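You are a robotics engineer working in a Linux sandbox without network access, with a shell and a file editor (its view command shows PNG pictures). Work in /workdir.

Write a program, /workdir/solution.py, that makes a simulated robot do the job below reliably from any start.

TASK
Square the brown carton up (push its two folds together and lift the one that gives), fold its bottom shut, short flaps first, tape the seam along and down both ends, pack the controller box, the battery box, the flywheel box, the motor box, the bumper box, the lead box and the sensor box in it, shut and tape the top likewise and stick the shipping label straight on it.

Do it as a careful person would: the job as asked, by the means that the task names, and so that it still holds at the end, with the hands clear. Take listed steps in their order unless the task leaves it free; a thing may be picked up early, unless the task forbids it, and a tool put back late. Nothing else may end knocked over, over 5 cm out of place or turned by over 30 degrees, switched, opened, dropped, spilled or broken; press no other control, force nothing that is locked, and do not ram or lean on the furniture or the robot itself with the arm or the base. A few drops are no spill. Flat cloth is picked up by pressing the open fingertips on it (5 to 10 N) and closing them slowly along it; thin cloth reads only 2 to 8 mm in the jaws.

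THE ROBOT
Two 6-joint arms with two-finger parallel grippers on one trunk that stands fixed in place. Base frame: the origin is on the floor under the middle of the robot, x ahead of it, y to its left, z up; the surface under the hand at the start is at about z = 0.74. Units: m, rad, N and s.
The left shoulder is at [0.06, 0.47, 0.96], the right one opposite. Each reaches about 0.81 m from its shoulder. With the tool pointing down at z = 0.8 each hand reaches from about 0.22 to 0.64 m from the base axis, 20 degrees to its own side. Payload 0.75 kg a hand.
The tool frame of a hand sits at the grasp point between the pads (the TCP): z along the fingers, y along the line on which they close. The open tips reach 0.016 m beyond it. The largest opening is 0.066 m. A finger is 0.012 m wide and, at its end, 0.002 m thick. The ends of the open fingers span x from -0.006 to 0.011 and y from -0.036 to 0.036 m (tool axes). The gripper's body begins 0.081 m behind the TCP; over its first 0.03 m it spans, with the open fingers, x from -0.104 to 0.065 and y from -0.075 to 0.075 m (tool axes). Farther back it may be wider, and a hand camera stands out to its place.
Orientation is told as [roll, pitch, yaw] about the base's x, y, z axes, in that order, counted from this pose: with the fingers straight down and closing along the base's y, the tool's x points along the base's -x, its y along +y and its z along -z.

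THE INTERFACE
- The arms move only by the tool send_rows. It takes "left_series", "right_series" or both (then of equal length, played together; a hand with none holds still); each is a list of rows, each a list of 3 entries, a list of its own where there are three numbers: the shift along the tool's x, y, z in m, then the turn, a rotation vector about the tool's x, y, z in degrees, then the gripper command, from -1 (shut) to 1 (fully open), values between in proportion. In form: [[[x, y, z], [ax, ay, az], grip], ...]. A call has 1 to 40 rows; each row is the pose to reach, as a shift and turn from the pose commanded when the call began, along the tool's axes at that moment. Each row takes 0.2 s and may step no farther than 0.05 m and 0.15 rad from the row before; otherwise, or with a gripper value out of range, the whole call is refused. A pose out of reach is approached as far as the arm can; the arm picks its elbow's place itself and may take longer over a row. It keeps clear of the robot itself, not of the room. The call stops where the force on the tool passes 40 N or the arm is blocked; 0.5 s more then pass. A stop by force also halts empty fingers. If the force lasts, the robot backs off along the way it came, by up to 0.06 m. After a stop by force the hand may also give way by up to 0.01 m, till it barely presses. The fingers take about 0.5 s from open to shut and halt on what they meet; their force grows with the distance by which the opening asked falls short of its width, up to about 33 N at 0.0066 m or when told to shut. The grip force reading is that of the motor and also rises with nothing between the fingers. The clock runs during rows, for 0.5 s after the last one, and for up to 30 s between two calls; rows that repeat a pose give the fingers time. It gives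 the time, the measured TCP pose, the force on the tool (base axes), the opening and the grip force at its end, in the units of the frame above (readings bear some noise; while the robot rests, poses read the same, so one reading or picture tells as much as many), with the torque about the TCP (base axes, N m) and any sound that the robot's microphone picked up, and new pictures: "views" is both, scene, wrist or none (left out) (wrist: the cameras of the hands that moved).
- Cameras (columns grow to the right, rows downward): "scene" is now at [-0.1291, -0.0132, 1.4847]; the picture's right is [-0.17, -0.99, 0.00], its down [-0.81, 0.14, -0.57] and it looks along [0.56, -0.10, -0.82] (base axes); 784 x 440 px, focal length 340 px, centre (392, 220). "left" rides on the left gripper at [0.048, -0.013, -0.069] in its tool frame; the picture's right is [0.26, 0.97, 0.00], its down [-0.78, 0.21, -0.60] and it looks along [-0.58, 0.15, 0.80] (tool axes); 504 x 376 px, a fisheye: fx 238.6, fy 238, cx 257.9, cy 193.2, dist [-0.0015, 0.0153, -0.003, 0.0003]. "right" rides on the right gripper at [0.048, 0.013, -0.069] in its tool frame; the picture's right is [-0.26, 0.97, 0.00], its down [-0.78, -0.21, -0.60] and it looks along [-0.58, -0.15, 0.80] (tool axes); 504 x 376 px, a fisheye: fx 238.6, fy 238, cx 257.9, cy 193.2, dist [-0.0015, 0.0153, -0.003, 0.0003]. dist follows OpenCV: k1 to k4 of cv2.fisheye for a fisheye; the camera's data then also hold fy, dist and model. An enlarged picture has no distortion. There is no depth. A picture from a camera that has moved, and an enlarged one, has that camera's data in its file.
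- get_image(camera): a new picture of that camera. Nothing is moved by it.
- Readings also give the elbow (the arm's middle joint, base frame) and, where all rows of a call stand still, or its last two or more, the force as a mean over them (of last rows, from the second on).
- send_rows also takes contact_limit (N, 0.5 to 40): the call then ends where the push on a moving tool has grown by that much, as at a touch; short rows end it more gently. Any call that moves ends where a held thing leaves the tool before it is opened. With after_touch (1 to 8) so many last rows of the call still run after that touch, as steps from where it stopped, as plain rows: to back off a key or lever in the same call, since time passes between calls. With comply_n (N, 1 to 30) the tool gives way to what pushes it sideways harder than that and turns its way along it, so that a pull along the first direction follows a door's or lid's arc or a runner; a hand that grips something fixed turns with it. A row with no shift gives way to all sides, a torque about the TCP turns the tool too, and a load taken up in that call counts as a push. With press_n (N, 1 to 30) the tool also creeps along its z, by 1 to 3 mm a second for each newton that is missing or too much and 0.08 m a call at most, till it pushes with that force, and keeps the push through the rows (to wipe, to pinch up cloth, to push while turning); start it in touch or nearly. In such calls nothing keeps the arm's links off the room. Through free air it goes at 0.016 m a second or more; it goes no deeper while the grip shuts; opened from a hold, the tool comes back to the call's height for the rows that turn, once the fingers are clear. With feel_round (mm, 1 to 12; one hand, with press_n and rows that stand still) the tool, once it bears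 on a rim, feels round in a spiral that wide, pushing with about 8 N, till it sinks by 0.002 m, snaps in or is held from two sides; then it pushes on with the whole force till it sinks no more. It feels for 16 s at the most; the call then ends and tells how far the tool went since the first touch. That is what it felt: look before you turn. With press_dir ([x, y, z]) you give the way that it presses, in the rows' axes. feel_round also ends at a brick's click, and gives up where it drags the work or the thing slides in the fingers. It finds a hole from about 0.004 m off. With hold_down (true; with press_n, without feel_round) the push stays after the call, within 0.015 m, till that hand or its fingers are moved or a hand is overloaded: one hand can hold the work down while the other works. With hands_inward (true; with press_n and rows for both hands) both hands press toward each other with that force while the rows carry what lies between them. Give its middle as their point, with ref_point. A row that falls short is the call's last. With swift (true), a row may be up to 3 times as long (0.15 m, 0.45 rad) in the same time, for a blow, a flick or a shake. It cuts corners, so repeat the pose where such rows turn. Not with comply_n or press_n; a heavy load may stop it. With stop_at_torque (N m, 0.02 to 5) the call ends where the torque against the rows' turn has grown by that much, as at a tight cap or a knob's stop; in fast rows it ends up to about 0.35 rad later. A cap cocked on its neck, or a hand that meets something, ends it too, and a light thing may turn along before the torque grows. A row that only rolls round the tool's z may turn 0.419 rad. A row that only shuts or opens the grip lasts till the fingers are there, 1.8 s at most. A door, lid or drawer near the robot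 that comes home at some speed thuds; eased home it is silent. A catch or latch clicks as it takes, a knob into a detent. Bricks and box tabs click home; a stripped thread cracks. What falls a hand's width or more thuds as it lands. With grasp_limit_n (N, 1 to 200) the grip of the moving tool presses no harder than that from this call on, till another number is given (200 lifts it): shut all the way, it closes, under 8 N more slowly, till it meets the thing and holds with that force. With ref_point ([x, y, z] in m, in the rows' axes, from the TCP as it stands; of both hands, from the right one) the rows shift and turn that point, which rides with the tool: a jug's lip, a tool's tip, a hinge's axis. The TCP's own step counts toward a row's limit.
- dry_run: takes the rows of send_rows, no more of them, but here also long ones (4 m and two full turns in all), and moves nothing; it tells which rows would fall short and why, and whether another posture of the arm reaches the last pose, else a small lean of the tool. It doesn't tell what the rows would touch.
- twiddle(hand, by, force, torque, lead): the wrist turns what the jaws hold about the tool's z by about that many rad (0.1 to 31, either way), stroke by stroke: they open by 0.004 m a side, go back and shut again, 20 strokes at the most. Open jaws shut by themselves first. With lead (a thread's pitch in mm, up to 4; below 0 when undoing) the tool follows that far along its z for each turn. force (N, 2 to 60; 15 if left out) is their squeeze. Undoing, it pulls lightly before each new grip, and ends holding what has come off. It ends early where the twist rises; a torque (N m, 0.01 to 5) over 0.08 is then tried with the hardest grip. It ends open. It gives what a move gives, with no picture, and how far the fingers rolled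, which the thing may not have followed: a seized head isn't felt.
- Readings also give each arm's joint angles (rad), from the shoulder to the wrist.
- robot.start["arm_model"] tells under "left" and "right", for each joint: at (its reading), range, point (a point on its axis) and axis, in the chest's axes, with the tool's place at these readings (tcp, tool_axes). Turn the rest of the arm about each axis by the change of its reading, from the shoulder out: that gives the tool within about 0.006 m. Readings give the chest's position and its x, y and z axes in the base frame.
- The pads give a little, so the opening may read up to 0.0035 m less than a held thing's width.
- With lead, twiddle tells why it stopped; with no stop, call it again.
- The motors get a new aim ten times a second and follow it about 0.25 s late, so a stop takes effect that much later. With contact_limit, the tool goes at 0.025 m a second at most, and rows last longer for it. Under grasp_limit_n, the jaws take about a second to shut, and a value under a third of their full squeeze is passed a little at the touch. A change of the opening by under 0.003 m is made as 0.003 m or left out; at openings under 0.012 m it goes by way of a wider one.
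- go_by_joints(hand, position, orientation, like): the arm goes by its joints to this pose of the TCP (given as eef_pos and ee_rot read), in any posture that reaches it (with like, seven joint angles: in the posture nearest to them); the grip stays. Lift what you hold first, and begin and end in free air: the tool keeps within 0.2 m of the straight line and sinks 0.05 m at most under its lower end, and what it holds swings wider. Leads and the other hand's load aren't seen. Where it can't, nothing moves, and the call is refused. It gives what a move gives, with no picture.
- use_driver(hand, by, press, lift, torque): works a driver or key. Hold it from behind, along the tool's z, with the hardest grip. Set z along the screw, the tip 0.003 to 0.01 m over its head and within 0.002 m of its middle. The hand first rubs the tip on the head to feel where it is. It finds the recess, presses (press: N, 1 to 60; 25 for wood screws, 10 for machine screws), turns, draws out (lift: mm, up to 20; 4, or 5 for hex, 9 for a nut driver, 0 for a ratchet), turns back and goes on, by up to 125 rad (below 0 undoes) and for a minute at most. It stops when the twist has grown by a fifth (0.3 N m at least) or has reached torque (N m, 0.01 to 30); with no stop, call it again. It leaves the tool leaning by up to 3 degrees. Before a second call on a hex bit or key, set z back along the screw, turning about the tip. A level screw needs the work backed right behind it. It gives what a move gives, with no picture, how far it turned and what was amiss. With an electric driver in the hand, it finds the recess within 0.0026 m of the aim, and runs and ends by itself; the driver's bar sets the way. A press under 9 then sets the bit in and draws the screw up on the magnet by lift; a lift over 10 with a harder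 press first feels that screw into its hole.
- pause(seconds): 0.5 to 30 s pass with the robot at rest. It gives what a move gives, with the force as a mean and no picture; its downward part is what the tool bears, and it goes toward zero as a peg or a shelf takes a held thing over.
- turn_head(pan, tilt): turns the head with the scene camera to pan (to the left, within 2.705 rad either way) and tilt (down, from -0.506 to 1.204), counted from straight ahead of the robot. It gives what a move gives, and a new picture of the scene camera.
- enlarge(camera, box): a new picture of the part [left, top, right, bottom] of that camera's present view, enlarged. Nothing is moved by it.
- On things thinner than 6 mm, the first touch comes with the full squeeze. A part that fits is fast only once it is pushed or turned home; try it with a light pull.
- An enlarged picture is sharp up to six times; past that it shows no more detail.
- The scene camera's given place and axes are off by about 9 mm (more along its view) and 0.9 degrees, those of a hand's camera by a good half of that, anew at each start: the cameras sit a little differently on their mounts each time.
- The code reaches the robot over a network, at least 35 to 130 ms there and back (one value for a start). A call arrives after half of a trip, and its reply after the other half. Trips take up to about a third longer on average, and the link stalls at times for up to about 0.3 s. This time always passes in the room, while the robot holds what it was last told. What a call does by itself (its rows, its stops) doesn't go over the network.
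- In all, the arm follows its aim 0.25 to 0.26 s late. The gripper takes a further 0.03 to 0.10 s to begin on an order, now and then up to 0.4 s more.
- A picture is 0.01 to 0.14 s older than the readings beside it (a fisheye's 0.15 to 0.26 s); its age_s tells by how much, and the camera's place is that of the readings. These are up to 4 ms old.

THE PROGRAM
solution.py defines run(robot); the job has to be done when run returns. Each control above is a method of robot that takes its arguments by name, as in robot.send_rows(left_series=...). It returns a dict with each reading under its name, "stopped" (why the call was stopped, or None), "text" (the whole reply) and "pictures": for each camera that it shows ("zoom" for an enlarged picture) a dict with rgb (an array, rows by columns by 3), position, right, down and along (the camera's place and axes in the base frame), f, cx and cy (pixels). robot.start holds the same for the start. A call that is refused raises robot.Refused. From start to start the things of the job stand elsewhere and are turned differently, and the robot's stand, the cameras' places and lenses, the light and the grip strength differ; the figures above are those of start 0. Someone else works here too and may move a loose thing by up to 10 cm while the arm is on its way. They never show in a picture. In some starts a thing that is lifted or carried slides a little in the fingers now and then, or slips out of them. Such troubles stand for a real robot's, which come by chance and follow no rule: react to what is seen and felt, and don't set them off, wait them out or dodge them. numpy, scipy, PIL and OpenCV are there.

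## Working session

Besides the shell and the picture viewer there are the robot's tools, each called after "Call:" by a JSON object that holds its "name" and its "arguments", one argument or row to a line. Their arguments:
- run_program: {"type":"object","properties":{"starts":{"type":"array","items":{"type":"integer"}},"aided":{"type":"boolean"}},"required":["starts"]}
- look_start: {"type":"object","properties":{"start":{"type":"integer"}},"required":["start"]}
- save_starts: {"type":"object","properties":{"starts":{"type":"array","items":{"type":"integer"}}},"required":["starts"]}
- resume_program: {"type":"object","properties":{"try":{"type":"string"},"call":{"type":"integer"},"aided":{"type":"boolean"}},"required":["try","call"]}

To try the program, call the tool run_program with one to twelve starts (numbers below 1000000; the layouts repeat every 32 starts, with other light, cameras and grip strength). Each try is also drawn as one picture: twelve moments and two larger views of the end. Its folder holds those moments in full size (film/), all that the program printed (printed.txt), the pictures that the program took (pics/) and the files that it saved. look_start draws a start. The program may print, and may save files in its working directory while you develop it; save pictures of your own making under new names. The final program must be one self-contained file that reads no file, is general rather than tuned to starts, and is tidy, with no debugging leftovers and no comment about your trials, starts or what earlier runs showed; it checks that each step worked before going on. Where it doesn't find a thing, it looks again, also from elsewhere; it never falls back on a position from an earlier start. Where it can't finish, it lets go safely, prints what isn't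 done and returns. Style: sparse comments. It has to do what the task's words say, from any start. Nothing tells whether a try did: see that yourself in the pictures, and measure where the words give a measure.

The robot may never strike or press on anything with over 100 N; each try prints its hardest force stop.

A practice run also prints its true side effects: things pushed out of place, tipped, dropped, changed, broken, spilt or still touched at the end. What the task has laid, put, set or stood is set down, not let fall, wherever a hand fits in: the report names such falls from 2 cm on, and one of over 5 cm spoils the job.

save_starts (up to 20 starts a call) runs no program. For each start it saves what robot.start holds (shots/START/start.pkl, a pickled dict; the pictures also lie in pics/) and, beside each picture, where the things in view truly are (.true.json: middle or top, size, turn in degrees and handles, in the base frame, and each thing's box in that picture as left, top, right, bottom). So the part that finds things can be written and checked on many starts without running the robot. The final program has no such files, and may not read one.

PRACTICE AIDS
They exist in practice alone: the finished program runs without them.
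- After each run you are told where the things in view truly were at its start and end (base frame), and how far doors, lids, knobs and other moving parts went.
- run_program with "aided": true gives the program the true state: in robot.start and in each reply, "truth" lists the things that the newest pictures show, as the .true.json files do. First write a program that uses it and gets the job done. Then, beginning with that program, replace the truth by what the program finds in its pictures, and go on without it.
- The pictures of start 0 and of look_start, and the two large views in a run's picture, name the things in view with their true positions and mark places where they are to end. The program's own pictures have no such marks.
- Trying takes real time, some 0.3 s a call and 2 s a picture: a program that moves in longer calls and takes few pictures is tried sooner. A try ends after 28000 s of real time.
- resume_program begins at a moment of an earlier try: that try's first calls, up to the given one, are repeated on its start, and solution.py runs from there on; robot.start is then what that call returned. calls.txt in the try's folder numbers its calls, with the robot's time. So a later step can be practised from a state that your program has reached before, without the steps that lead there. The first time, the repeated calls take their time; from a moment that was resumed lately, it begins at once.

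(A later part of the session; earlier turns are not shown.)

```bash
cd /workdir && ls runs | tail -15 && wc -l runs/158_start158/log.txt && grep -nE "wide|FAIL|slip|stow|grasp|lowered|carton \[|Trouble|STEP|step" runs/158_start158/log.txt | cut -c1-220 | head -120
```

```text
157_start155
157_start156
157_start157
158_start158
158_start159
158_start160
158_start161
158_start162
158_start163
158_start164
158_start165
158_start166
158_start167
158_start168
158_start169
467 runs/158_start158/log.txt
7:   grasp controller left (0, 0, 0) finger-truth y 1 box [2. 2. 0.] lag [1. 1. 0.] w -1.9
8:   lowered -4 [-1. -2. -4.]
12:   grasp flywheel left (90, 0, 0) finger-truth y 3 box [1. 4. 0.] lag [-0.  0. -2.] w -1.1
13:   lowered -4 [-0. -0. -5.]
17:   grasp lead right (180, 38, 0) finger-truth y 3 box [2. 7. 0.] lag [-3. -1. -2.] w -1.0
18:   lowered -4 [-0. -4. -7.]
22:   grasp lead left (0, 10, 0) finger-truth y 4 box [3. 2. 0.] lag [ 1. -1. -0.] w -1.0
24:   lowered 4 [ -4.   5. -14.]
29:   grasp lead left (0, 10, 0) finger-truth y 4 box [2. 1. 0.] lag [-0. -3.  3.] w -1.0
30:   lowered -4 [-1.  0. -2.]
34:   grasp motor left (75, 45, 0) finger-truth y 5 box [1. 4. 0.] lag [-2. -1. -1.] w 0.1
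37:   lowered -4 [-1.  2. -5.]
41:   grasp motor left (270, -10, 0) finger-truth y -4 box [1. 3. 0.] lag [ 2. -2.  2.] w -0.8
42:   lowered 0 [-1. -1. -5.]
73:   carton [ 0.357 -0.055] 105 (0, 0, 0, 0) share 0.92 err [6. 2.] 0 tilt None bw90 lw90 rw90
74:   carton [ 0.357 -0.055] 105 (0, 0, 0, 0) share 0.93 err [6. 2.] 0 tilt None bw90 lw90 rw90
75:   carton [ 0.357 -0.055] 105 (0, 0, 0, 0) share 0.93 err [6. 2.] 0 tilt None bw90 lw90 rw90
76:   carton [ 0.357 -0.055] 105 (0, 0, 0, 0) share 0.92 err [6. 2.] 0 tilt None bw90 lw90 rw90
78:   carton [ 0.357 -0.055] 105 (0, 0, 0, 0) share 0.93 err [6. 2.] 0 tilt None bw90 lw90 rw90
84:   carton [ 0.357 -0.056] 104 (87, 0, 87, 0) share 0.90 err [7. 2.] -1 tilt None bw91 lb93 lw89 rb94 rw89
85:   carton [ 0.357 -0.056] 104 (87, 0, 87, 0) share 0.91 err [7. 2.] -1 tilt None bw91 lb93 lw89 rb94 rw89
88:   carton [ 0.396 -0.128] 124 (87, 0, 87, 0) share 0.88 err [6. 2.] 0 tilt None bw90 lb93 lw90 rb94 rw89
89:   carton [ 0.396 -0.128] 124 (87, 0, 87, 0) share 0.88 err [6. 2.] 0 tilt None bw90 lb93 lw90 rb94 rw89
91:   carton [ 0.396 -0.128] 124 (87, 0, 87, 0) share 0.87 err [6. 2.] 0 tilt None bw90 lb93 lw90 rb94 rw89
108:   carton [ 0.402 -0.124] 125 (90, 90, 90, 90) share 0.86 err [0. 7.] 0 tilt None bb90 bw88 fb90 lb93 lw92 rb94 rw89
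130:   carton [ 0.403 -0.123] 125 (90, 90, 90, 90) share 0.87 err [-0.  6.] 0 tilt None bb90 bw88 fb90 lb93 lw92 rb94 rw92
137:   carton [ 0.403 -0.123] 125 (90, 90, 90, 90) share 0.87 err [-0.  6.] 0 tilt None bb90 bw88 fb90 lb93 lw92 rb94 rw92
139:   carton [ 0.403 -0.123] 125 (90, 90, 90, 90) share 0.80 err [0. 6.] 0 tilt None bb90 bw88 fb90 lb93 lw92 rb94 rw92
142:   carton [ 0.397 -0.129] 31 (90, 90, 90, 90) share 0.82 err [4. 5.] 0 tilt None bb90 bw88 fb90 lb92 lw92 rb94 rw92
144:   wide 0.66 0.66 0
145:   carton [ 0.401 -0.127] 31 (90, 90, 90, 90) share 0.66 err [8. 7.] 0 tilt None bb90 bw88 fb90 lb92 lw92 rb94 rw92
148:   carton [ 0.401 -0.125] -58 (90, 90, 90, 90) share 0.88 err [4. 2.] 0 tilt None bb90 bw88 fb90 lb92 lw92 rb94 rw92
150:   carton [ 0.401 -0.125] 122 (90, 90, 90, 90) share 0.86 err [4. 2.] 0 tilt None bb90 bw88 fb90 lb92 lw92 rb94 rw92
153:   carton [ 0.401 -0.125] 121 (90, 90, 90, 90) share 0.85 err [4. 2.] -1 tilt None bb90 bw88 fb90 lb92 lw92 rb94 rw92
175:   carton [ 0.403 -0.125] 122 (90, 90, 90, 90) share 0.85 err [3. 2.] 0 tilt None bb90 bw88 fb90 lb92 lw92 rb94 rw92
180:   carton [ 0.403 -0.125] 122 (90, 90, 90, 90) share 0.87 err [3. 2.] 0 tilt None bb90 bw88 fb90 lb92 lw92 rb94 rw92
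181:   carton [ 0.403 -0.125] 122 (90, 90, 90, 90) share 0.86 err [3. 2.] 0 tilt None bb90 bw88 fb90 lb92 lw92 rb94 rw92
183:   carton [ 0.403 -0.125] 122 (90, 90, 90, 90) share 0.85 err [3. 2.] 0 tilt None bb90 bw88 fb90 lb92 lw92 rb94 rw92
189:   wide 0.39 0.75 55
200:   carton [ 0.352 -0.049] 105 (0, 0, 0, 0) share 0.95 err [ 5. -0.] 0 tilt None bb90 bw88 fb90 lb90 lw92 rb92 rw92
201:   carton [ 0.353 -0.049] 105 (0, 0, 0, 0) share 0.94 err [ 6. -0.] 0 tilt None bb90 bw88 fb90 lb90 lw92 rb92 rw92
204:   carton [ 0.372 -0.001] 122 (0, 0, 0, 0) share 0.98 err [5. 1.] 1 tilt None bb90 bw88 fb90 lb90 lw92 rb92 rw92
208:   grasp controller left (180, 0, 0) finger-truth y 2 box [-0.  3.  0.] lag [-1.  1. -1.] w -1.9
209:   lowered -4 [-2.  0. -4.]
213:   grasp controller left (0, 26, 0, 0.024) finger-truth y -1 box [-1.  1.  0.] lag [-0.  0.  0.] w -1.9
214:   carton [ 0.373 -0.002] 122 (0, 0, 0, 0) share 0.86 err [6. 0.] 1 tilt None bb90 bw88 fb90 lb90 lw92 rb90 rw92
217:   lowered -4 [-1. -1. -6.]
221:   grasp battery left (0, 26, 0, 0.024) finger-truth y 3 box [ 18. -56.   0.] lag [-7. -2. -1.] w -0.6
222:   carton [ 0.373 -0.002] 122 (0, 0, 0, 0) share 0.94 err [6. 1.] 1 tilt None bb90 bw88 fb90 lb90 lw92 rb90 rw92
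225:   lowered -4 [-1.  1. -5.]
229:   grasp flywheel left (180, 8, 0, 0.0) finger-truth y 3 box [-0.  3.  0.] lag [-1.  0. -0.] w -1.1
230:   carton [ 0.373 -0.002] 122 (0, 0, 0, 0) share 0.97 err [6. 1.] 1 tilt None bb90 bw88 fb90 lb90 lw92 rb90 rw92
233:   lowered 12 [ -5.   5. -20.]
237:   grasp motor left (90, 8, 0, 0.0) finger-truth y 1 box [2. 2. 0.] lag [ 1.  1. -0.] w -0.8
238:   carton [ 0.377 -0.01 ] 122 (0, 0, 0, 0) share 0.98 err [6. 0.] 0 tilt None bb90 bw88 fb90 lb90 lw92 rb90 rw92
239:   carton [ 0.377 -0.01 ] 122 (0, 0, 0, 0) share 0.97 err [6. 0.] 0 tilt None bb90 bw88 fb90 lb90 lw92 rb90 rw92
240:   carton [ 0.377 -0.01 ] 122 (0, 0, 0, 0) share 0.98 err [6. 0.] 0 tilt None bb90 bw88 fb90 lb90 lw92 rb90 rw92
243:   lowered -8 [-0.  2. -6.]
248:   grasp bumper left (0, 38, 0) finger-truth y 1 box [-0.  3.  0.] lag [-1.  0.  2.] w -1.1
249:   lowered -4 [-5. -3. -4.]
253:   grasp bumper left (0, -14, 0, -0.02) finger-truth y 3 box [-1.  3.  0.] lag [ 1.  0. -0.] w -1.1
254:   carton [ 0.377 -0.01 ] 122 (0, 0, 0, 0) share 0.96 err [6. 1.] 0 tilt None bb90 bw88 fb90 lb90 lw92 rb90 rw92
257:   lowered 8 [ -1.   1. -12.]
261:   grasp lead left (180, -14, 0, -0.02) finger-truth y 4 box [0. 5. 0.] lag [1. 1. 1.] w -1.0
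262:   carton [ 0.384 -0.019] 123 (0, 0, 0, 0) share 0.97 err [6. 1.] 0 tilt None bb90 bw88 fb90 lb90 lw92 rb90 rw92
263:   carton [ 0.384 -0.019] 123 (0, 0, 0, 0) share 0.98 err [6. 1.] 0 tilt None bb90 bw88 fb90 lb90 lw92 rb90 rw92
264:   carton [ 0.384 -0.019] 123 (0, 0, 0, 0) share 0.97 err [6. 1.] 0 tilt None bb90 bw88 fb90 lb90 lw92 rb90 rw92
267:   lowered 8 [ -2.   1. -14.]
271:   grasp sensor left (90, 8, 0, 0.0) finger-truth y 0 box [0. 4. 0.] lag [-1.  1. -0.] w -1.9
272:   carton [ 0.384 -0.019] 123 (0, 0, 0, 0) share 0.97 err [6. 1.] 0 tilt None bb90 bw88 fb90 lb90 lw92 rb90 rw92
275:   lowered -16 [ 1.  2. -3.]
278:   carton [ 0.384 -0.019] 123 (0, 0, 0, 0) share 0.98 err [6. 1.] 0 tilt None bb90 bw88 fb90 lb90 lw92 rb90 rw92
279:   carton [ 0.384 -0.019] 123 (0, 0, 0, 0) share 0.98 err [6. 1.] 0 tilt None bb90 bw88 fb90 lb90 lw92 rb90 rw92
282:   carton [ 0.384 -0.019] 123 (0, 0, 0, 0) share 0.97 err [6. 1.] 0 tilt None bb90 bw88 fb90 lb90 lw92 rb90 rw92
283:   carton [ 0.384 -0.019] 123 (0, 0, 0, 0) share 0.92 err [6. 1.] 0 tilt None bb90 bw88 fb90 lb90 lw92 rb90 rw92
286:   carton [ 0.369 -0.124] 124 (0, 0, 0, 0) share 0.91 err [6. 1.] 1 tilt None bb90 bw88 fb90 lb90 lw92 rb90 rw92
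287:   carton [ 0.369 -0.124] 124 (0, 0, 0, 0) share 0.91 err [6. 1.] 1 tilt None bb90 bw88 fb90 lb90 lw92 rb90 rw92
289:   carton [ 0.369 -0.124] 124 (0, 0, 0, 0) share 0.90 err [6. 1.] 1 tilt None bb90 bw88 fb90 lb90 lw92 rb90 rw92
290:   carton [ 0.37  -0.124] 124 (45, 0, 45, 0) share 0.87 err [6. 1.] 0 tilt None bb90 bw88 fb90 lb90 lt52 lw92 rb90 rt47 rw92
293:   carton [ 0.37  -0.124] 124 (45, 0, 45, 0) share 0.88 err [6. 1.] 0 tilt None bb90 bw88 fb90 lb90 lt52 lw92 rb90 rt47 rw92
294:   carton [ 0.37  -0.124] 124 (45, 0, 45, 0) share 0.86 err [6. 1.] 0 tilt None bb90 bw88 fb90 lb90 lt52 lw92 rb90 rt47 rw92
296:   carton [ 0.37  -0.124] 124 (45, 0, 45, 0) share 0.83 err [6. 1.] 0 tilt None bb90 bw88 fb90 lb90 lt52 lw92 rb90 rt47 rw92
297:   carton [ 0.37  -0.123] 124 (90, 0, 90, 0) share 0.87 err [6. 1.] 0 tilt None bb90 bw88 fb90 lb90 lt54 lw92 rb90 rt49 rw92
300:   carton [ 0.37  -0.123] 124 (90, 0, 90, 0) share 0.86 err [6. 1.] 0 tilt None bb90 bw88 fb90 lb90 lt54 lw92 rb90 rt49 rw92
301:   carton [ 0.37  -0.123] 124 (90, 0, 90, 0) share 0.87 err [6. 1.] 0 tilt None bb90 bw88 fb90 lb90 lt54 lw92 rb90 rt49 rw92
303:   carton [ 0.37  -0.123] 124 (90, 0, 90, 0) share 0.88 err [6. 1.] 0 tilt None bb90 bw88 fb90 lb90 lt54 lw92 rb90 rt49 rw92
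312:   carton [ 0.349 -0.138] 126 (90, 0, 90, 0) share 0.88 err [3. 2.] 0 tilt None bb90 bw89 fb90 lb90 lt54 lw91 rb90 rt49 rw91
315:   carton [ 0.349 -0.138] 126 (90, 0, 90, 0) share 0.87 err [3. 2.] 0 tilt None bb90 bw89 fb90 lb90 lt54 lw91 rb90 rt49 rw91
316:   carton [ 0.35  -0.139] 126 (90, 0, 90, 0) share 0.79 err [4. 1.] 0 tilt None bb90 bw89 fb90 lb90 lt54 lw91 rb90 rt49 rw91
319:   carton [ 0.367 -0.127] 123 (90, 0, 90, 0) share 0.89 err [3. 3.] 1 tilt None bb90 bw89 fb90 lb90 lt54 lw91 rb90 rt49 rw91
320:   carton [ 0.367 -0.127] 123 (90, 0, 90, 0) share 0.91 err [3. 3.] 1 tilt None bb90 bw89 fb90 lb90 lt54 lw91 rb90 rt49 rw91
322:   carton [ 0.366 -0.127] 123 (90, 0, 90, 0) share 0.90 err [2. 3.] 1 tilt None bb90 bw89 fb90 lb90 lt54 lw91 rb90 rt49 rw91
332:FAIL #892 tape_top:2440>tape_half:2418>close_top:2584 Failed('the top flaps will not shut')
333:   carton [ 0.345 -0.14 ] 125 (90, 0, 90, 0) share 0.88 err [3. 2.] 1 tilt None bb90 bw89 fb90 lb90 lt54 lw91 rb90 rt49 rw91
334:   carton [ 0.345 -0.14 ] 125 (45, 0, 45, 0) share 0.89 err [3. 2.] 1 tilt None bb90 bw89 fb90 lb90 lt54 lw91 rb90 rt49 rw91
337:   carton [ 0.345 -0.14 ] 125 (45, 0, 45, 0) share 0.89 err [3. 2.] 1 tilt None bb90 bw89 fb90 lb90 lt54 lw91 rb90 rt49 rw91
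338:   carton [ 0.346 -0.14 ] 125 (45, 0, 45, 0) share 0.82 err [4. 2.] 1 tilt None bb90 bw89 fb90 lb90 lt54 lw91 rb90 rt49 rw91
341:   carton [ 0.364 -0.129] 122 (45, 0, 45, 0) share 0.90 err [2. 3.] 0 tilt None bb90 bw89 fb90 lb90 lt54 lw91 rb90 rt49 rw91
342:   carton [ 0.364 -0.129] 122 (45, 0, 45, 0) share 0.88 err [2. 3.] 0 tilt None bb90 bw89 fb90 lb90 lt54 lw91 rb90 rt49 rw91
344:   carton [ 0.364 -0.129] 122 (45, 0, 45, 0) share 0.86 err [2. 3.] 0 tilt None bb90 bw89 fb90 lb90 lt54 lw91 rb90 rt49 rw91
345:   carton [ 0.364 -0.129] 123 (45, 0, 45, 0) share 0.89 err [2. 3.] 1 tilt None bb90 bw89 fb90 lb90 lt55 lw91 rb90 rt49 rw91
348:   carton [ 0.364 -0.129] 123 (45, 0, 45, 0) share 0.89 err [2. 3.] 1 tilt None bb90 bw89 fb90 lb90 lt55 lw91 rb90 rt49 rw91
349:   carton [ 0.364 -0.129] 122 (45, 0, 45, 0) share 0.89 err [2. 3.] 0 tilt None bb90 bw89 fb90 lb90 lt55 lw91 rb90 rt49 rw91
351:   carton [ 0.364 -0.129] 122 (45, 0, 45, 0) share 0.88 err [2. 3.] 0 tilt None bb90 bw89 fb90 lb90 lt55 lw91 rb90 rt49 rw91
352:   carton [ 0.365 -0.128] 123 (45, 0, 45, 0) share 0.90 err [2. 2.] 1 tilt None bb90 bw89 fb90 lb90 lt55 lw91 rb90 rt49 rw91
355:   carton [ 0.365 -0.127] 123 (45, 0, 45, 0) share 0.90 err [2. 3.] 1 tilt None bb90 bw89 fb90 lb90 lt55 lw91 rb90 rt49 rw91
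356:   carton [ 0.365 -0.127] 123 (45, 0, 45, 0) share 0.90 err [2. 3.] 1 tilt None bb90 bw89 fb90 lb90 lt55 lw91 rb90 rt49 rw91
358:   carton [ 0.365 -0.127] 123 (45, 0, 45, 0) share 0.88 err [2. 3.] 1 tilt None bb90 bw89 fb90 lb90 lt55 lw91 rb90 rt49 rw91
359:   carton [ 0.365 -0.127] 123 (45, 0, 45, 0) share 0.90 err [2. 3.] 1 tilt None bb90 bw89 fb90 lb90 lt55 lw91 rb90 rt50 rw91
362:   carton [ 0.365 -0.127] 123 (45, 0, 45, 0) share 0.90 err [2. 3.] 1 tilt None bb90 bw89 fb90 lb90 lt55 lw91 rb90 rt50 rw91
363:   carton [ 0.365 -0.127] 123 (45, 0, 45, 0) share 0.90 err [2. 3.] 1 tilt None bb90 bw89 fb90 lb90 lt55 lw91 rb90 rt50 rw91
365:   carton [ 0.364 -0.126] 123 (45, 0, 45, 0) share 0.86 err [1. 4.] 1 tilt None bb90 bw89 fb90 lb90 lt55 lw91 rb90 rt50 rw91
366:FAIL #978 tape_top:2440>tape_half:2418>close_top:2584 Failed('the top flaps will not shut')
367:   carton [ 0.365 -0.126] 123 (90, 0, 90, 0) share 0.90 err [1. 3.] 1 tilt None bb90 bw89 fb90 lb90 lt56 lw91 rb90 rt50 rw91
368:   carton [ 0.365 -0.126] 123 (90, 0, 90, 0) share 0.90 err [1. 3.] 1 tilt None bb90 bw89 fb90 lb90 lt56 lw91 rb90 rt50 rw91
371:   carton [ 0.365 -0.125] 123 (90, 0, 90, 0) share 0.90 err [1. 4.] 1 tilt None bb90 bw89 fb90 lb90 lt56 lw91 rb90 rt50 rw91
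372:   carton [ 0.365 -0.126] 123 (90, 0, 90, 0) share 0.90 err [1. 3.] 1 tilt None bb90 bw89 fb90 lb90 lt56 lw91 rb90 rt50 rw91
374:   carton [ 0.365 -0.125] 123 (90, 0, 90, 0) share 0.88 err [1. 4.] 1 tilt None bb90 bw89 fb90 lb90 lt56 lw91 rb90 rt50 rw91
384:   carton [ 0.342 -0.14 ] 125 (45, 0, 45, 0) share 0.90 err [3. 3.] 1 tilt None bb90 bw89 fb90 lb90 lt55 lw90 rb90 rt50 rw91
387:   carton [ 0.341 -0.14 ] 125 (45, 0, 45, 0) share 0.91 err [2. 3.] 1 tilt None bb90 bw89 fb90 lb90 lt55 lw90 rb90 rt50 rw91
```

```bash
cd /workdir && wc -l src/*.py && grep -n "^    def \|^def \|^class " src/job2.py && grep -c wide runs/158_*/log.txt
```

```text
   126 src/base0.py
   541 src/core.py
   131 src/dev.py
   426 src/job.py
   999 src/job2.py
   260 src/paths.py
   540 src/see.py
  3023 total
4:    def see_tube(self, shears):
19:    def slide_flat(self):
41:    def touch_table(self, poses):
56:    def open_flat(self, fold, u, pinch, most):
70:    def square(self):
114:    def see_carton(self, *states):
125:    def see_flaps(self):
131:    def place(self, carton):
135:    def stands(self):
145:    def stand_up(self, rim=ON_FLAPS):
179:    def drag(self, at, axis, within=0.012):
208:    def plan_shove(self, at, turn):
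219:    def shove(self, at, axis, within=0.015):
244:    def approach(self, build, own, cost=None, gap=SHUT):
254:    def crease_short_flaps(self, most):
289:    def turn_flaps(self, plans, first, last):
302:    def turn_one_by_one(self, plans, first):
308:    def let_go(self):
315:    def unhand(self):
322:    def fold_long_flaps(self):
336:    def hold_shut(self, plans):
354:    def close_bottom(self):
368:    def look_for_gun(self, centre, yaw):
373:    def see_gun(self):
382:    def rate_stroke(self, carton, slant):
386:    def can_tape(self, centre, axis, score=1.5):
396:    def taping_station(self):
410:    def bring_to_tape(self):
416:    def holds_gun(self):
419:    def gun_ways(self, centre, yaw, *ignore):
425:    def take_gun(self):
457:    def recover_gun(self):
472:    def right_gun(self):
508:    def way_home(self, offs):
523:    def put_gun(self, *offs):
548:    def lay_gun_aside(self):
554:    def return_gun(self):
563:    def roll(self, along, up, tilt, inward=0.0, down=0.0):
576:    def roll_strip(self, force):
607:    def see_seam(self):
620:    def taped(self, depth):
631:    def hold_taped(self):
644:    def tape_half(self, shut):
669:    def tape_bottom(self):
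672:    def tape_top(self):
675:    def turn_round(self):
682:    def lay_down(self):
712:    def turn_upright(self):
715:    def stow(self):
752:    def lies_in_carton(self, name):
757:    def pack_box(self, name):
767:    def pack(self):
775:    def restage(self, name):
783:    def fold_top(self):
810:    def close_top(self):
821:    def see_label(self):
831:    def label_ways(self, carton, roll, skew):
835:    def peel_label(self):
863:    def sight_label(self, profile):
869:    def bring_label(self):
888:    def lay_label(self, pitch, *grip):
906:    def dab(self, along, gap=0.034):
911:    def stick_label(self):
932:    def press_label(self):
947:    def stand_clear(self):
965:    def attempt(self, step):
990:def run(robot):
runs/158_start158/log.txt:2
runs/158_start159/log.txt:7
runs/158_start160/log.txt:4
runs/158_start161/log.txt:3
runs/158_start162/log.txt:5
runs/158_start163/log.txt:5
runs/158_start164/log.txt:3
runs/158_start165/log.txt:3
runs/158_start166/log.txt:5
runs/158_start167/log.txt:3
runs/158_start168/log.txt:3
runs/158_start169/log.txt:6
```

```bash
cd /workdir && sed -n 200,300p runs/158_start158/log.txt | cut -c1-200; sed -n 712,822p src/job2.py
```

```text
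   carton [ 0.352 -0.049] 105 (0, 0, 0, 0) share 0.95 err [ 5. -0.] 0 tilt None bb90 bw88 fb90 lb90 lw92 rb92 rw92
   carton [ 0.353 -0.049] 105 (0, 0, 0, 0) share 0.94 err [ 6. -0.] 0 tilt None bb90 bw88 fb90 lb90 lw92 rb92 rw92
drag (0, 0, 1)
pinch #542 t=1143 r tip[ 0.267 -0.072  0.893] e[-1. -1. -2.] r[-0. -0.  1.] F[-2. -1.  6.] w2.4
   carton [ 0.372 -0.001] 122 (0, 0, 0, 0) share 0.98 err [5. 1.] 1 tilt None bb90 bw88 fb90 lb90 lw92 rb92 rw92
pack controller []
shift controller left (180, 0, 0) [0.371 0.48  0.752] 90
   see controller near [-0.  3.  0.] yaw 0 share 0.99
   grasp controller left (180, 0, 0) finger-truth y 2 box [-0.  3.  0.] lag [-1.  1. -1.] w -1.9
   lowered -4 [-2.  0. -4.]
   see controller put [-2.  2.  0.] yaw 0 share 1.00
pack controller (0, 26, 0, 0.024)
   see controller near [-0.  1.  0.] yaw -0 share 1.00
   grasp controller left (0, 26, 0, 0.024) finger-truth y -1 box [-1.  1.  0.] lag [-0.  0.  0.] w -1.9
   carton [ 0.373 -0.002] 122 (0, 0, 0, 0) share 0.86 err [6. 0.] 1 tilt None bb90 bw88 fb90 lb90 lw92 rb90 rw92
   swing 0 0.0 0.53
   held shift [-0. -3. -0.] tilt 1
   lowered -4 [-1. -1. -6.]
   see controller put [ 3.  2. -1.] yaw 1 share 0.00
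pack battery (0, 26, 0, 0.024)
   see battery near [0. 0. 0.] yaw 1 share 0.99
   grasp battery left (0, 26, 0, 0.024) finger-truth y 3 box [ 18. -56.   0.] lag [-7. -2. -1.] w -0.6
   carton [ 0.373 -0.002] 122 (0, 0, 0, 0) share 0.94 err [6. 1.] 1 tilt None bb90 bw88 fb90 lb90 lw92 rb90 rw92
   swing 72 0.025 0.49
   held shift [ 55.  -3. -24.] tilt 4
   lowered -4 [-1.  1. -5.]
   see battery put [ 36. -52.  11.] yaw -1 share 0.00
pack flywheel (180, 8, 0, 0.0)
   see flywheel near [-0.  3.  0.] yaw 1 share 0.90
   grasp flywheel left (180, 8, 0, 0.0) finger-truth y 3 box [-0.  3.  0.] lag [-1.  0. -0.] w -1.1
   carton [ 0.373 -0.002] 122 (0, 0, 0, 0) share 0.97 err [6. 1.] 1 tilt None bb90 bw88 fb90 lb90 lw92 rb90 rw92
   swing 8 0.0 0.57
   held shift [ 1. -3.  1.] tilt 18
   lowered 12 [ -5.   5. -20.]
   see flywheel put [ 23. -32. -15.] yaw 2 share 0.03
pack motor (90, 8, 0, 0.0)
   see motor near [-0.  2.  0.] yaw 0 share 0.98
   grasp motor left (90, 8, 0, 0.0) finger-truth y 1 box [2. 2. 0.] lag [ 1.  1. -0.] w -0.8
   carton [ 0.377 -0.01 ] 122 (0, 0, 0, 0) share 0.98 err [6. 0.] 0 tilt None bb90 bw88 fb90 lb90 lw92 rb90 rw92
   carton [ 0.377 -0.01 ] 122 (0, 0, 0, 0) share 0.97 err [6. 0.] 0 tilt None bb90 bw88 fb90 lb90 lw92 rb90 rw92
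   carton [ 0.377 -0.01 ] 122 (0, 0, 0, 0) share 0.98 err [6. 0.] 0 tilt None bb90 bw88 fb90 lb90 lw92 rb90 rw92
   swing 8 0.0 0.55
   held shift [ 0. -3. -0.] tilt 18
   lowered -8 [-0.  2. -6.]
   see motor put [ 4. -2. 12.] yaw 2 share -0.00
pack bumper []
shift bumper left (0, 38, 0) [0.326 0.48  0.754] 180
   see bumper near [1. 3. 0.] yaw 1 share 0.90
   grasp bumper left (0, 38, 0) finger-truth y 1 box [-0.  3.  0.] lag [-1.  0.  2.] w -1.1
   lowered -4 [-5. -3. -4.]
   see bumper put [-5. -1.  0.] yaw 0 share 1.00
pack bumper (0, -14, 0, -0.02)
   see bumper near [-1.  2.  0.] yaw 0 share 0.99
   grasp bumper left (0, -14, 0, -0.02) finger-truth y 3 box [-1.  3.  0.] lag [ 1.  0. -0.] w -1.1
   carton [ 0.377 -0.01 ] 122 (0, 0, 0, 0) share 0.96 err [6. 1.] 0 tilt None bb90 bw88 fb90 lb90 lw92 rb90 rw92
   swing 8 0.0 0.59
   held shift [-1. -2.  1.] tilt 40
   lowered 8 [ -1.   1. -12.]
   see bumper put [ -2.   3. -21.] yaw -0 share 0.02
pack lead (180, -14, 0, -0.02)
   see lead near [-1.  3.  0.] yaw 0 share 0.99
   grasp lead left (180, -14, 0, -0.02) finger-truth y 4 box [0. 5. 0.] lag [1. 1. 1.] w -1.0
   carton [ 0.384 -0.019] 123 (0, 0, 0, 0) share 0.97 err [6. 1.] 0 tilt None bb90 bw88 fb90 lb90 lw92 rb90 rw92
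   carton [ 0.384 -0.019] 123 (0, 0, 0, 0) share 0.98 err [6. 1.] 0 tilt None bb90 bw88 fb90 lb90 lw92 rb90 rw92
   carton [ 0.384 -0.019] 123 (0, 0, 0, 0) share 0.97 err [6. 1.] 0 tilt None bb90 bw88 fb90 lb90 lw92 rb90 rw92
   swing -8 0.0 0.51
   held shift [-2. -3.  0.] tilt 43
   lowered 8 [ -2.   1. -14.]
   see lead put [  3.  -1. -13.] yaw 1 share 0.02
pack sensor (90, 8, 0, 0.0)
   see sensor near [1. 4. 0.] yaw 1 share 0.96
   grasp sensor left (90, 8, 0, 0.0) finger-truth y 0 box [0. 4. 0.] lag [-1.  1. -0.] w -1.9
   carton [ 0.384 -0.019] 123 (0, 0, 0, 0) share 0.97 err [6. 1.] 0 tilt None bb90 bw88 fb90 lb90 lw92 rb90 rw92
   swing -8 0.0 0.5
   held shift [-1. -3.  1.] tilt 18
   lowered -16 [ 1.  2. -3.]
   see sensor put [ 2.  4. 39.] yaw 2 share -0.01
CK pack #762 t=1496
   carton [ 0.384 -0.019] 123 (0, 0, 0, 0) share 0.98 err [6. 1.] 0 tilt None bb90 bw88 fb90 lb90 lw92 rb90 rw92
   carton [ 0.384 -0.019] 123 (0, 0, 0, 0) share 0.98 err [6. 1.] 0 tilt None bb90 bw88 fb90 lb90 lw92 rb90 rw92
   gun share 1.00 (array([8., 8.]), 1)
station [ 0.369 -0.127  0.74 ] 122.0 1
   carton [ 0.384 -0.019] 123 (0, 0, 0, 0) share 0.97 err [6. 1.] 0 tilt None bb90 bw88 fb90 lb90 lw92 rb90 rw92
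   carton [ 0.384 -0.019] 123 (0, 0, 0, 0) share 0.92 err [6. 1.] 0 tilt None bb90 bw88 fb90 lb90 lw92 rb90 rw92
drag (0, 0, 1)
pinch #771 t=1509 r tip[ 0.31  -0.067  0.894] e[-1. -1. -1.] r[-0. -0.  1.] F[ 1. -0.  8.] w2.4
   carton [ 0.369 -0.124] 124 (0, 0, 0, 0) share 0.91 err [6. 1.] 1 tilt None bb90 bw88 fb90 lb90 lw92 rb90 rw92
   carton [ 0.369 -0.124] 124 (0, 0, 0, 0) share 0.91 err [6. 1.] 1 tilt None bb90 bw88 fb90 lb90 lw92 rb90 rw92
agree 1.6 {'left': (38, 30, 49), 'right': (44, 45, 41)}
   carton [ 0.369 -0.124] 124 (0, 0, 0, 0) share 0.90 err [6. 1.] 1 tilt None bb90 bw88 fb90 lb90 lw92 rb90 rw92
   carton [ 0.37  -0.124] 124 (45, 0, 45, 0) share 0.87 err [6. 1.] 0 tilt None bb90 bw88 fb90 lb90 lt52 lw92 rb90 rt47 rw92
   gun share 1.00 (array([8., 8.]), 2)
station [ 0.369 -0.127  0.74 ] 122.0 1
   carton [ 0.37  -0.124] 124 (45, 0, 45, 0) share 0.88 err [6. 1.] 0 tilt None bb90 bw88 fb90 lb90 lt52 lw92 rb90 rt47 rw92
   carton [ 0.37  -0.124] 124 (45, 0, 45, 0) share 0.86 err [6. 1.] 0 tilt None bb90 bw88 fb90 lb90 lt52 lw92 rb90 rt47 rw92
agree 1.6 {'left': (38, 30, 49), 'right': (44, 45, 41)}
   carton [ 0.37  -0.124] 124 (45, 0, 45, 0) share 0.83 err [6. 1.] 0 tilt None bb90 bw88 fb90 lb90 lt52 lw92 rb90 rt47 rw92
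   carton [ 0.37  -0.123] 124 (90, 0, 90, 0) share 0.87 err [6. 1.] 0 tilt None bb90 bw88 fb90 lb90 lt54 lw92 rb90 rt49 rw92
   gun share 1.00 (array([8., 7.]), 2)
station [ 0.369 -0.127  0.74 ] 122.0 1
   carton [ 0.37  -0.123] 124 (90, 0, 90, 0) share 0.86 err [6. 1.] 0 tilt None bb90 bw88 fb90 lb90 lt54 lw92 rb90 rt49 rw92
    def turn_upright(self):
        self.stand_up(UPRIGHT)

    def stow(self):
        """Sets the box in the left hand down on its stack; False if it has swung round in the jaws or is lost."""
        rig, (_, name, home, (lean, _, slide)) = self.rig, self.held
        stack = STACK_OF[name]
        for _ in range(4):
            spot = Block((*self.carton.at(STACKS[stack][0])[:2], self.levels[stack] + home.size[2] / 2), self.carton.axis, home.size)
            path = stowing(self.carton, spot, lean, slide)
            score, q = rig.rate("left", path, ("carton", "table", "right", *BOXES))
            if score:
                rig.travel("left", q, pace=0.8)
                if self.see_carton():
                    break
            self.drag(*self.station("pack"), 0.025 if score else 0.01)
        else:
            raise Failed("the carton does not stay in its place")
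        if self.holds_box():
            grasp = box_grasp(home, 0, lean, 0, slide)
            swung = self.eyes.hand("left").has_swung(name, rig.pose("left"), (home.corners() - grasp.p) @ grasp.R)
            cmp_held(self)  #D
            if swung:
                self.put()
                return False
            rig.settle("left")
            rig.move(left=[pose.moved(gap=SHUT) for pose in path[1:-1]], shift=0.01)
            rig.settle("left", tries=2)
            rig.lower("left", path[-1], np.arange(0.012, -0.017, -0.004))
        placed, top = self.holds_box(), spot.top + rig.pose("left").p[2] - path[-1].p[2]
        self.release(spot, path[-1])
        rig.move(left=[pose for pose in path[-2::-1] if pose.p[2] > rig.aim("left").p[2] - 0.005], shift=0.015)
        cmp_box(rig, name, spot, round(top - spot.top, 3), "put")  #D
        if placed:
            self.levels[stack] = np.clip(top, spot.top - 0.003, spot.top + 0.03)
        elif not self.lies_in_carton(name):
            self.seek_box(name)
            return False
        return True

    def lies_in_carton(self, name):
        view = self.eyes.peer("left", self.carton.at(up=-0.08), -EZ, 0.15, (0.26, 0.32))
        fits = (view.find_box(name, None, level) for level in {FLOOR, *self.levels})
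        return any(share > 0.45 and self.things["carton"].distance(box.centre) < 0 for box, share in fits)

    def pack_box(self, name):
        for _ in range(8):
            found = self.packing_grasps(name, self.things[name])
            log("pack", name, found and found[0][0])  #D
            if not found:
                self.restage(name)
            elif self.take("left", name, *found[0]) and self.stow():
                return
        raise Failed(f"the {name} box cannot be packed")

    def pack(self):
        self.seek_lost()
        self.drag(*self.station("pack"))
        while self.unpacked:
            self.pack_box(self.unpacked[0])
            del self.things[self.unpacked.pop(0)]
        self.rig.rest("left")

    def restage(self, name):
        """Moves a box to where it can be taken in the way that its stack needs."""
        size, room = self.things[name].size, [on_table(self.carton.centre, self.carton.axis, BODY + (0.12, 0.12, 0))]
        spots = (spot for spot in self.parking(name, room) if self.packing_grasps(name, on_table(*spot, size)))
        spots = list(itertools.islice(spots, 30))
        if not (self.shift_box("left", name, spots) or self.rake("left", name) or self.shift_box("left", name, spots, True)):
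            raise Failed(f"the {name} box is out of reach")

    def fold_top(self):
        """With the boxes under them the short flaps cannot be creased flat, so the right hand wedges both down."""
        rig = self.rig

        def first(h, carton, lean):
            return pinning(carton, lean) if h == "left" else wedging(carton)

        def path(h, carton, lean, *how):
            return (first(h, carton, lean) + changing_flaps(h, carton, *how) + [long_flap(h, carton, a, *how, off=-0.02) for a in range(0, 91, 15)]
                    + [straddling(carton, 0.01)] * (h == "left"))

        plans = self.approach(path, list(itertools.product((44, 38, 33), (15, 30, 45, 60), (41, 49))),
                              lambda lean, skew, _: 0.004 * skew - 0.008 * (lean - 44))
        short, plans = {h: first(h, self.carton, plans[h][0]) for h in HANDS}, {h: plans[h][1:] for h in HANDS}
        rig.both(lambda h: short[h][0])
        rig.settle(*HANDS)
        wedged = rig.both(lambda h: short[h][1:-2], shift=0.008) and rig.move(right=short["right"][-2:], shift=0.004)
        if not wedged or rig.lag("right")[2] < -0.016:
            return self.let_go()
        rep(rig, "wedge"); snap(self, self.carton.at(), 0.2, "top flap")  #D
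        rig.move(left=changing_flaps("left", self.carton, *plans["left"]), shift=0.012)
        if not self.turn_flaps({"left": plans["left"]}, 0, 56):
            return self.let_go()
        rep(rig, "far"); snap(self, self.carton.at(), 0.2, "top flap")  #D
        rig.move(right=changing_flaps("right", self.carton, *plans["right"]), shift=0.012)
        return self.hold_shut(plans) if self.turn_one_by_one(plans, 63) else self.let_go()

    def close_top(self):
        for _ in range(4):
            if self.see_flaps() < 30:
                self.drag(*self.taping_station())
            self.bring_to_tape()
            if self.fold_long_flaps() if min(self.carton.angles[::2]) > 80 else self.fold_top():
                return
        raise Failed("the top flaps will not shut")

    # -------------------------------------------------------------- label

    def see_label(self):
        """Looks at the label on its feeder, with the right hand's camera if that hand hides it; True if it is about where it was."""
```

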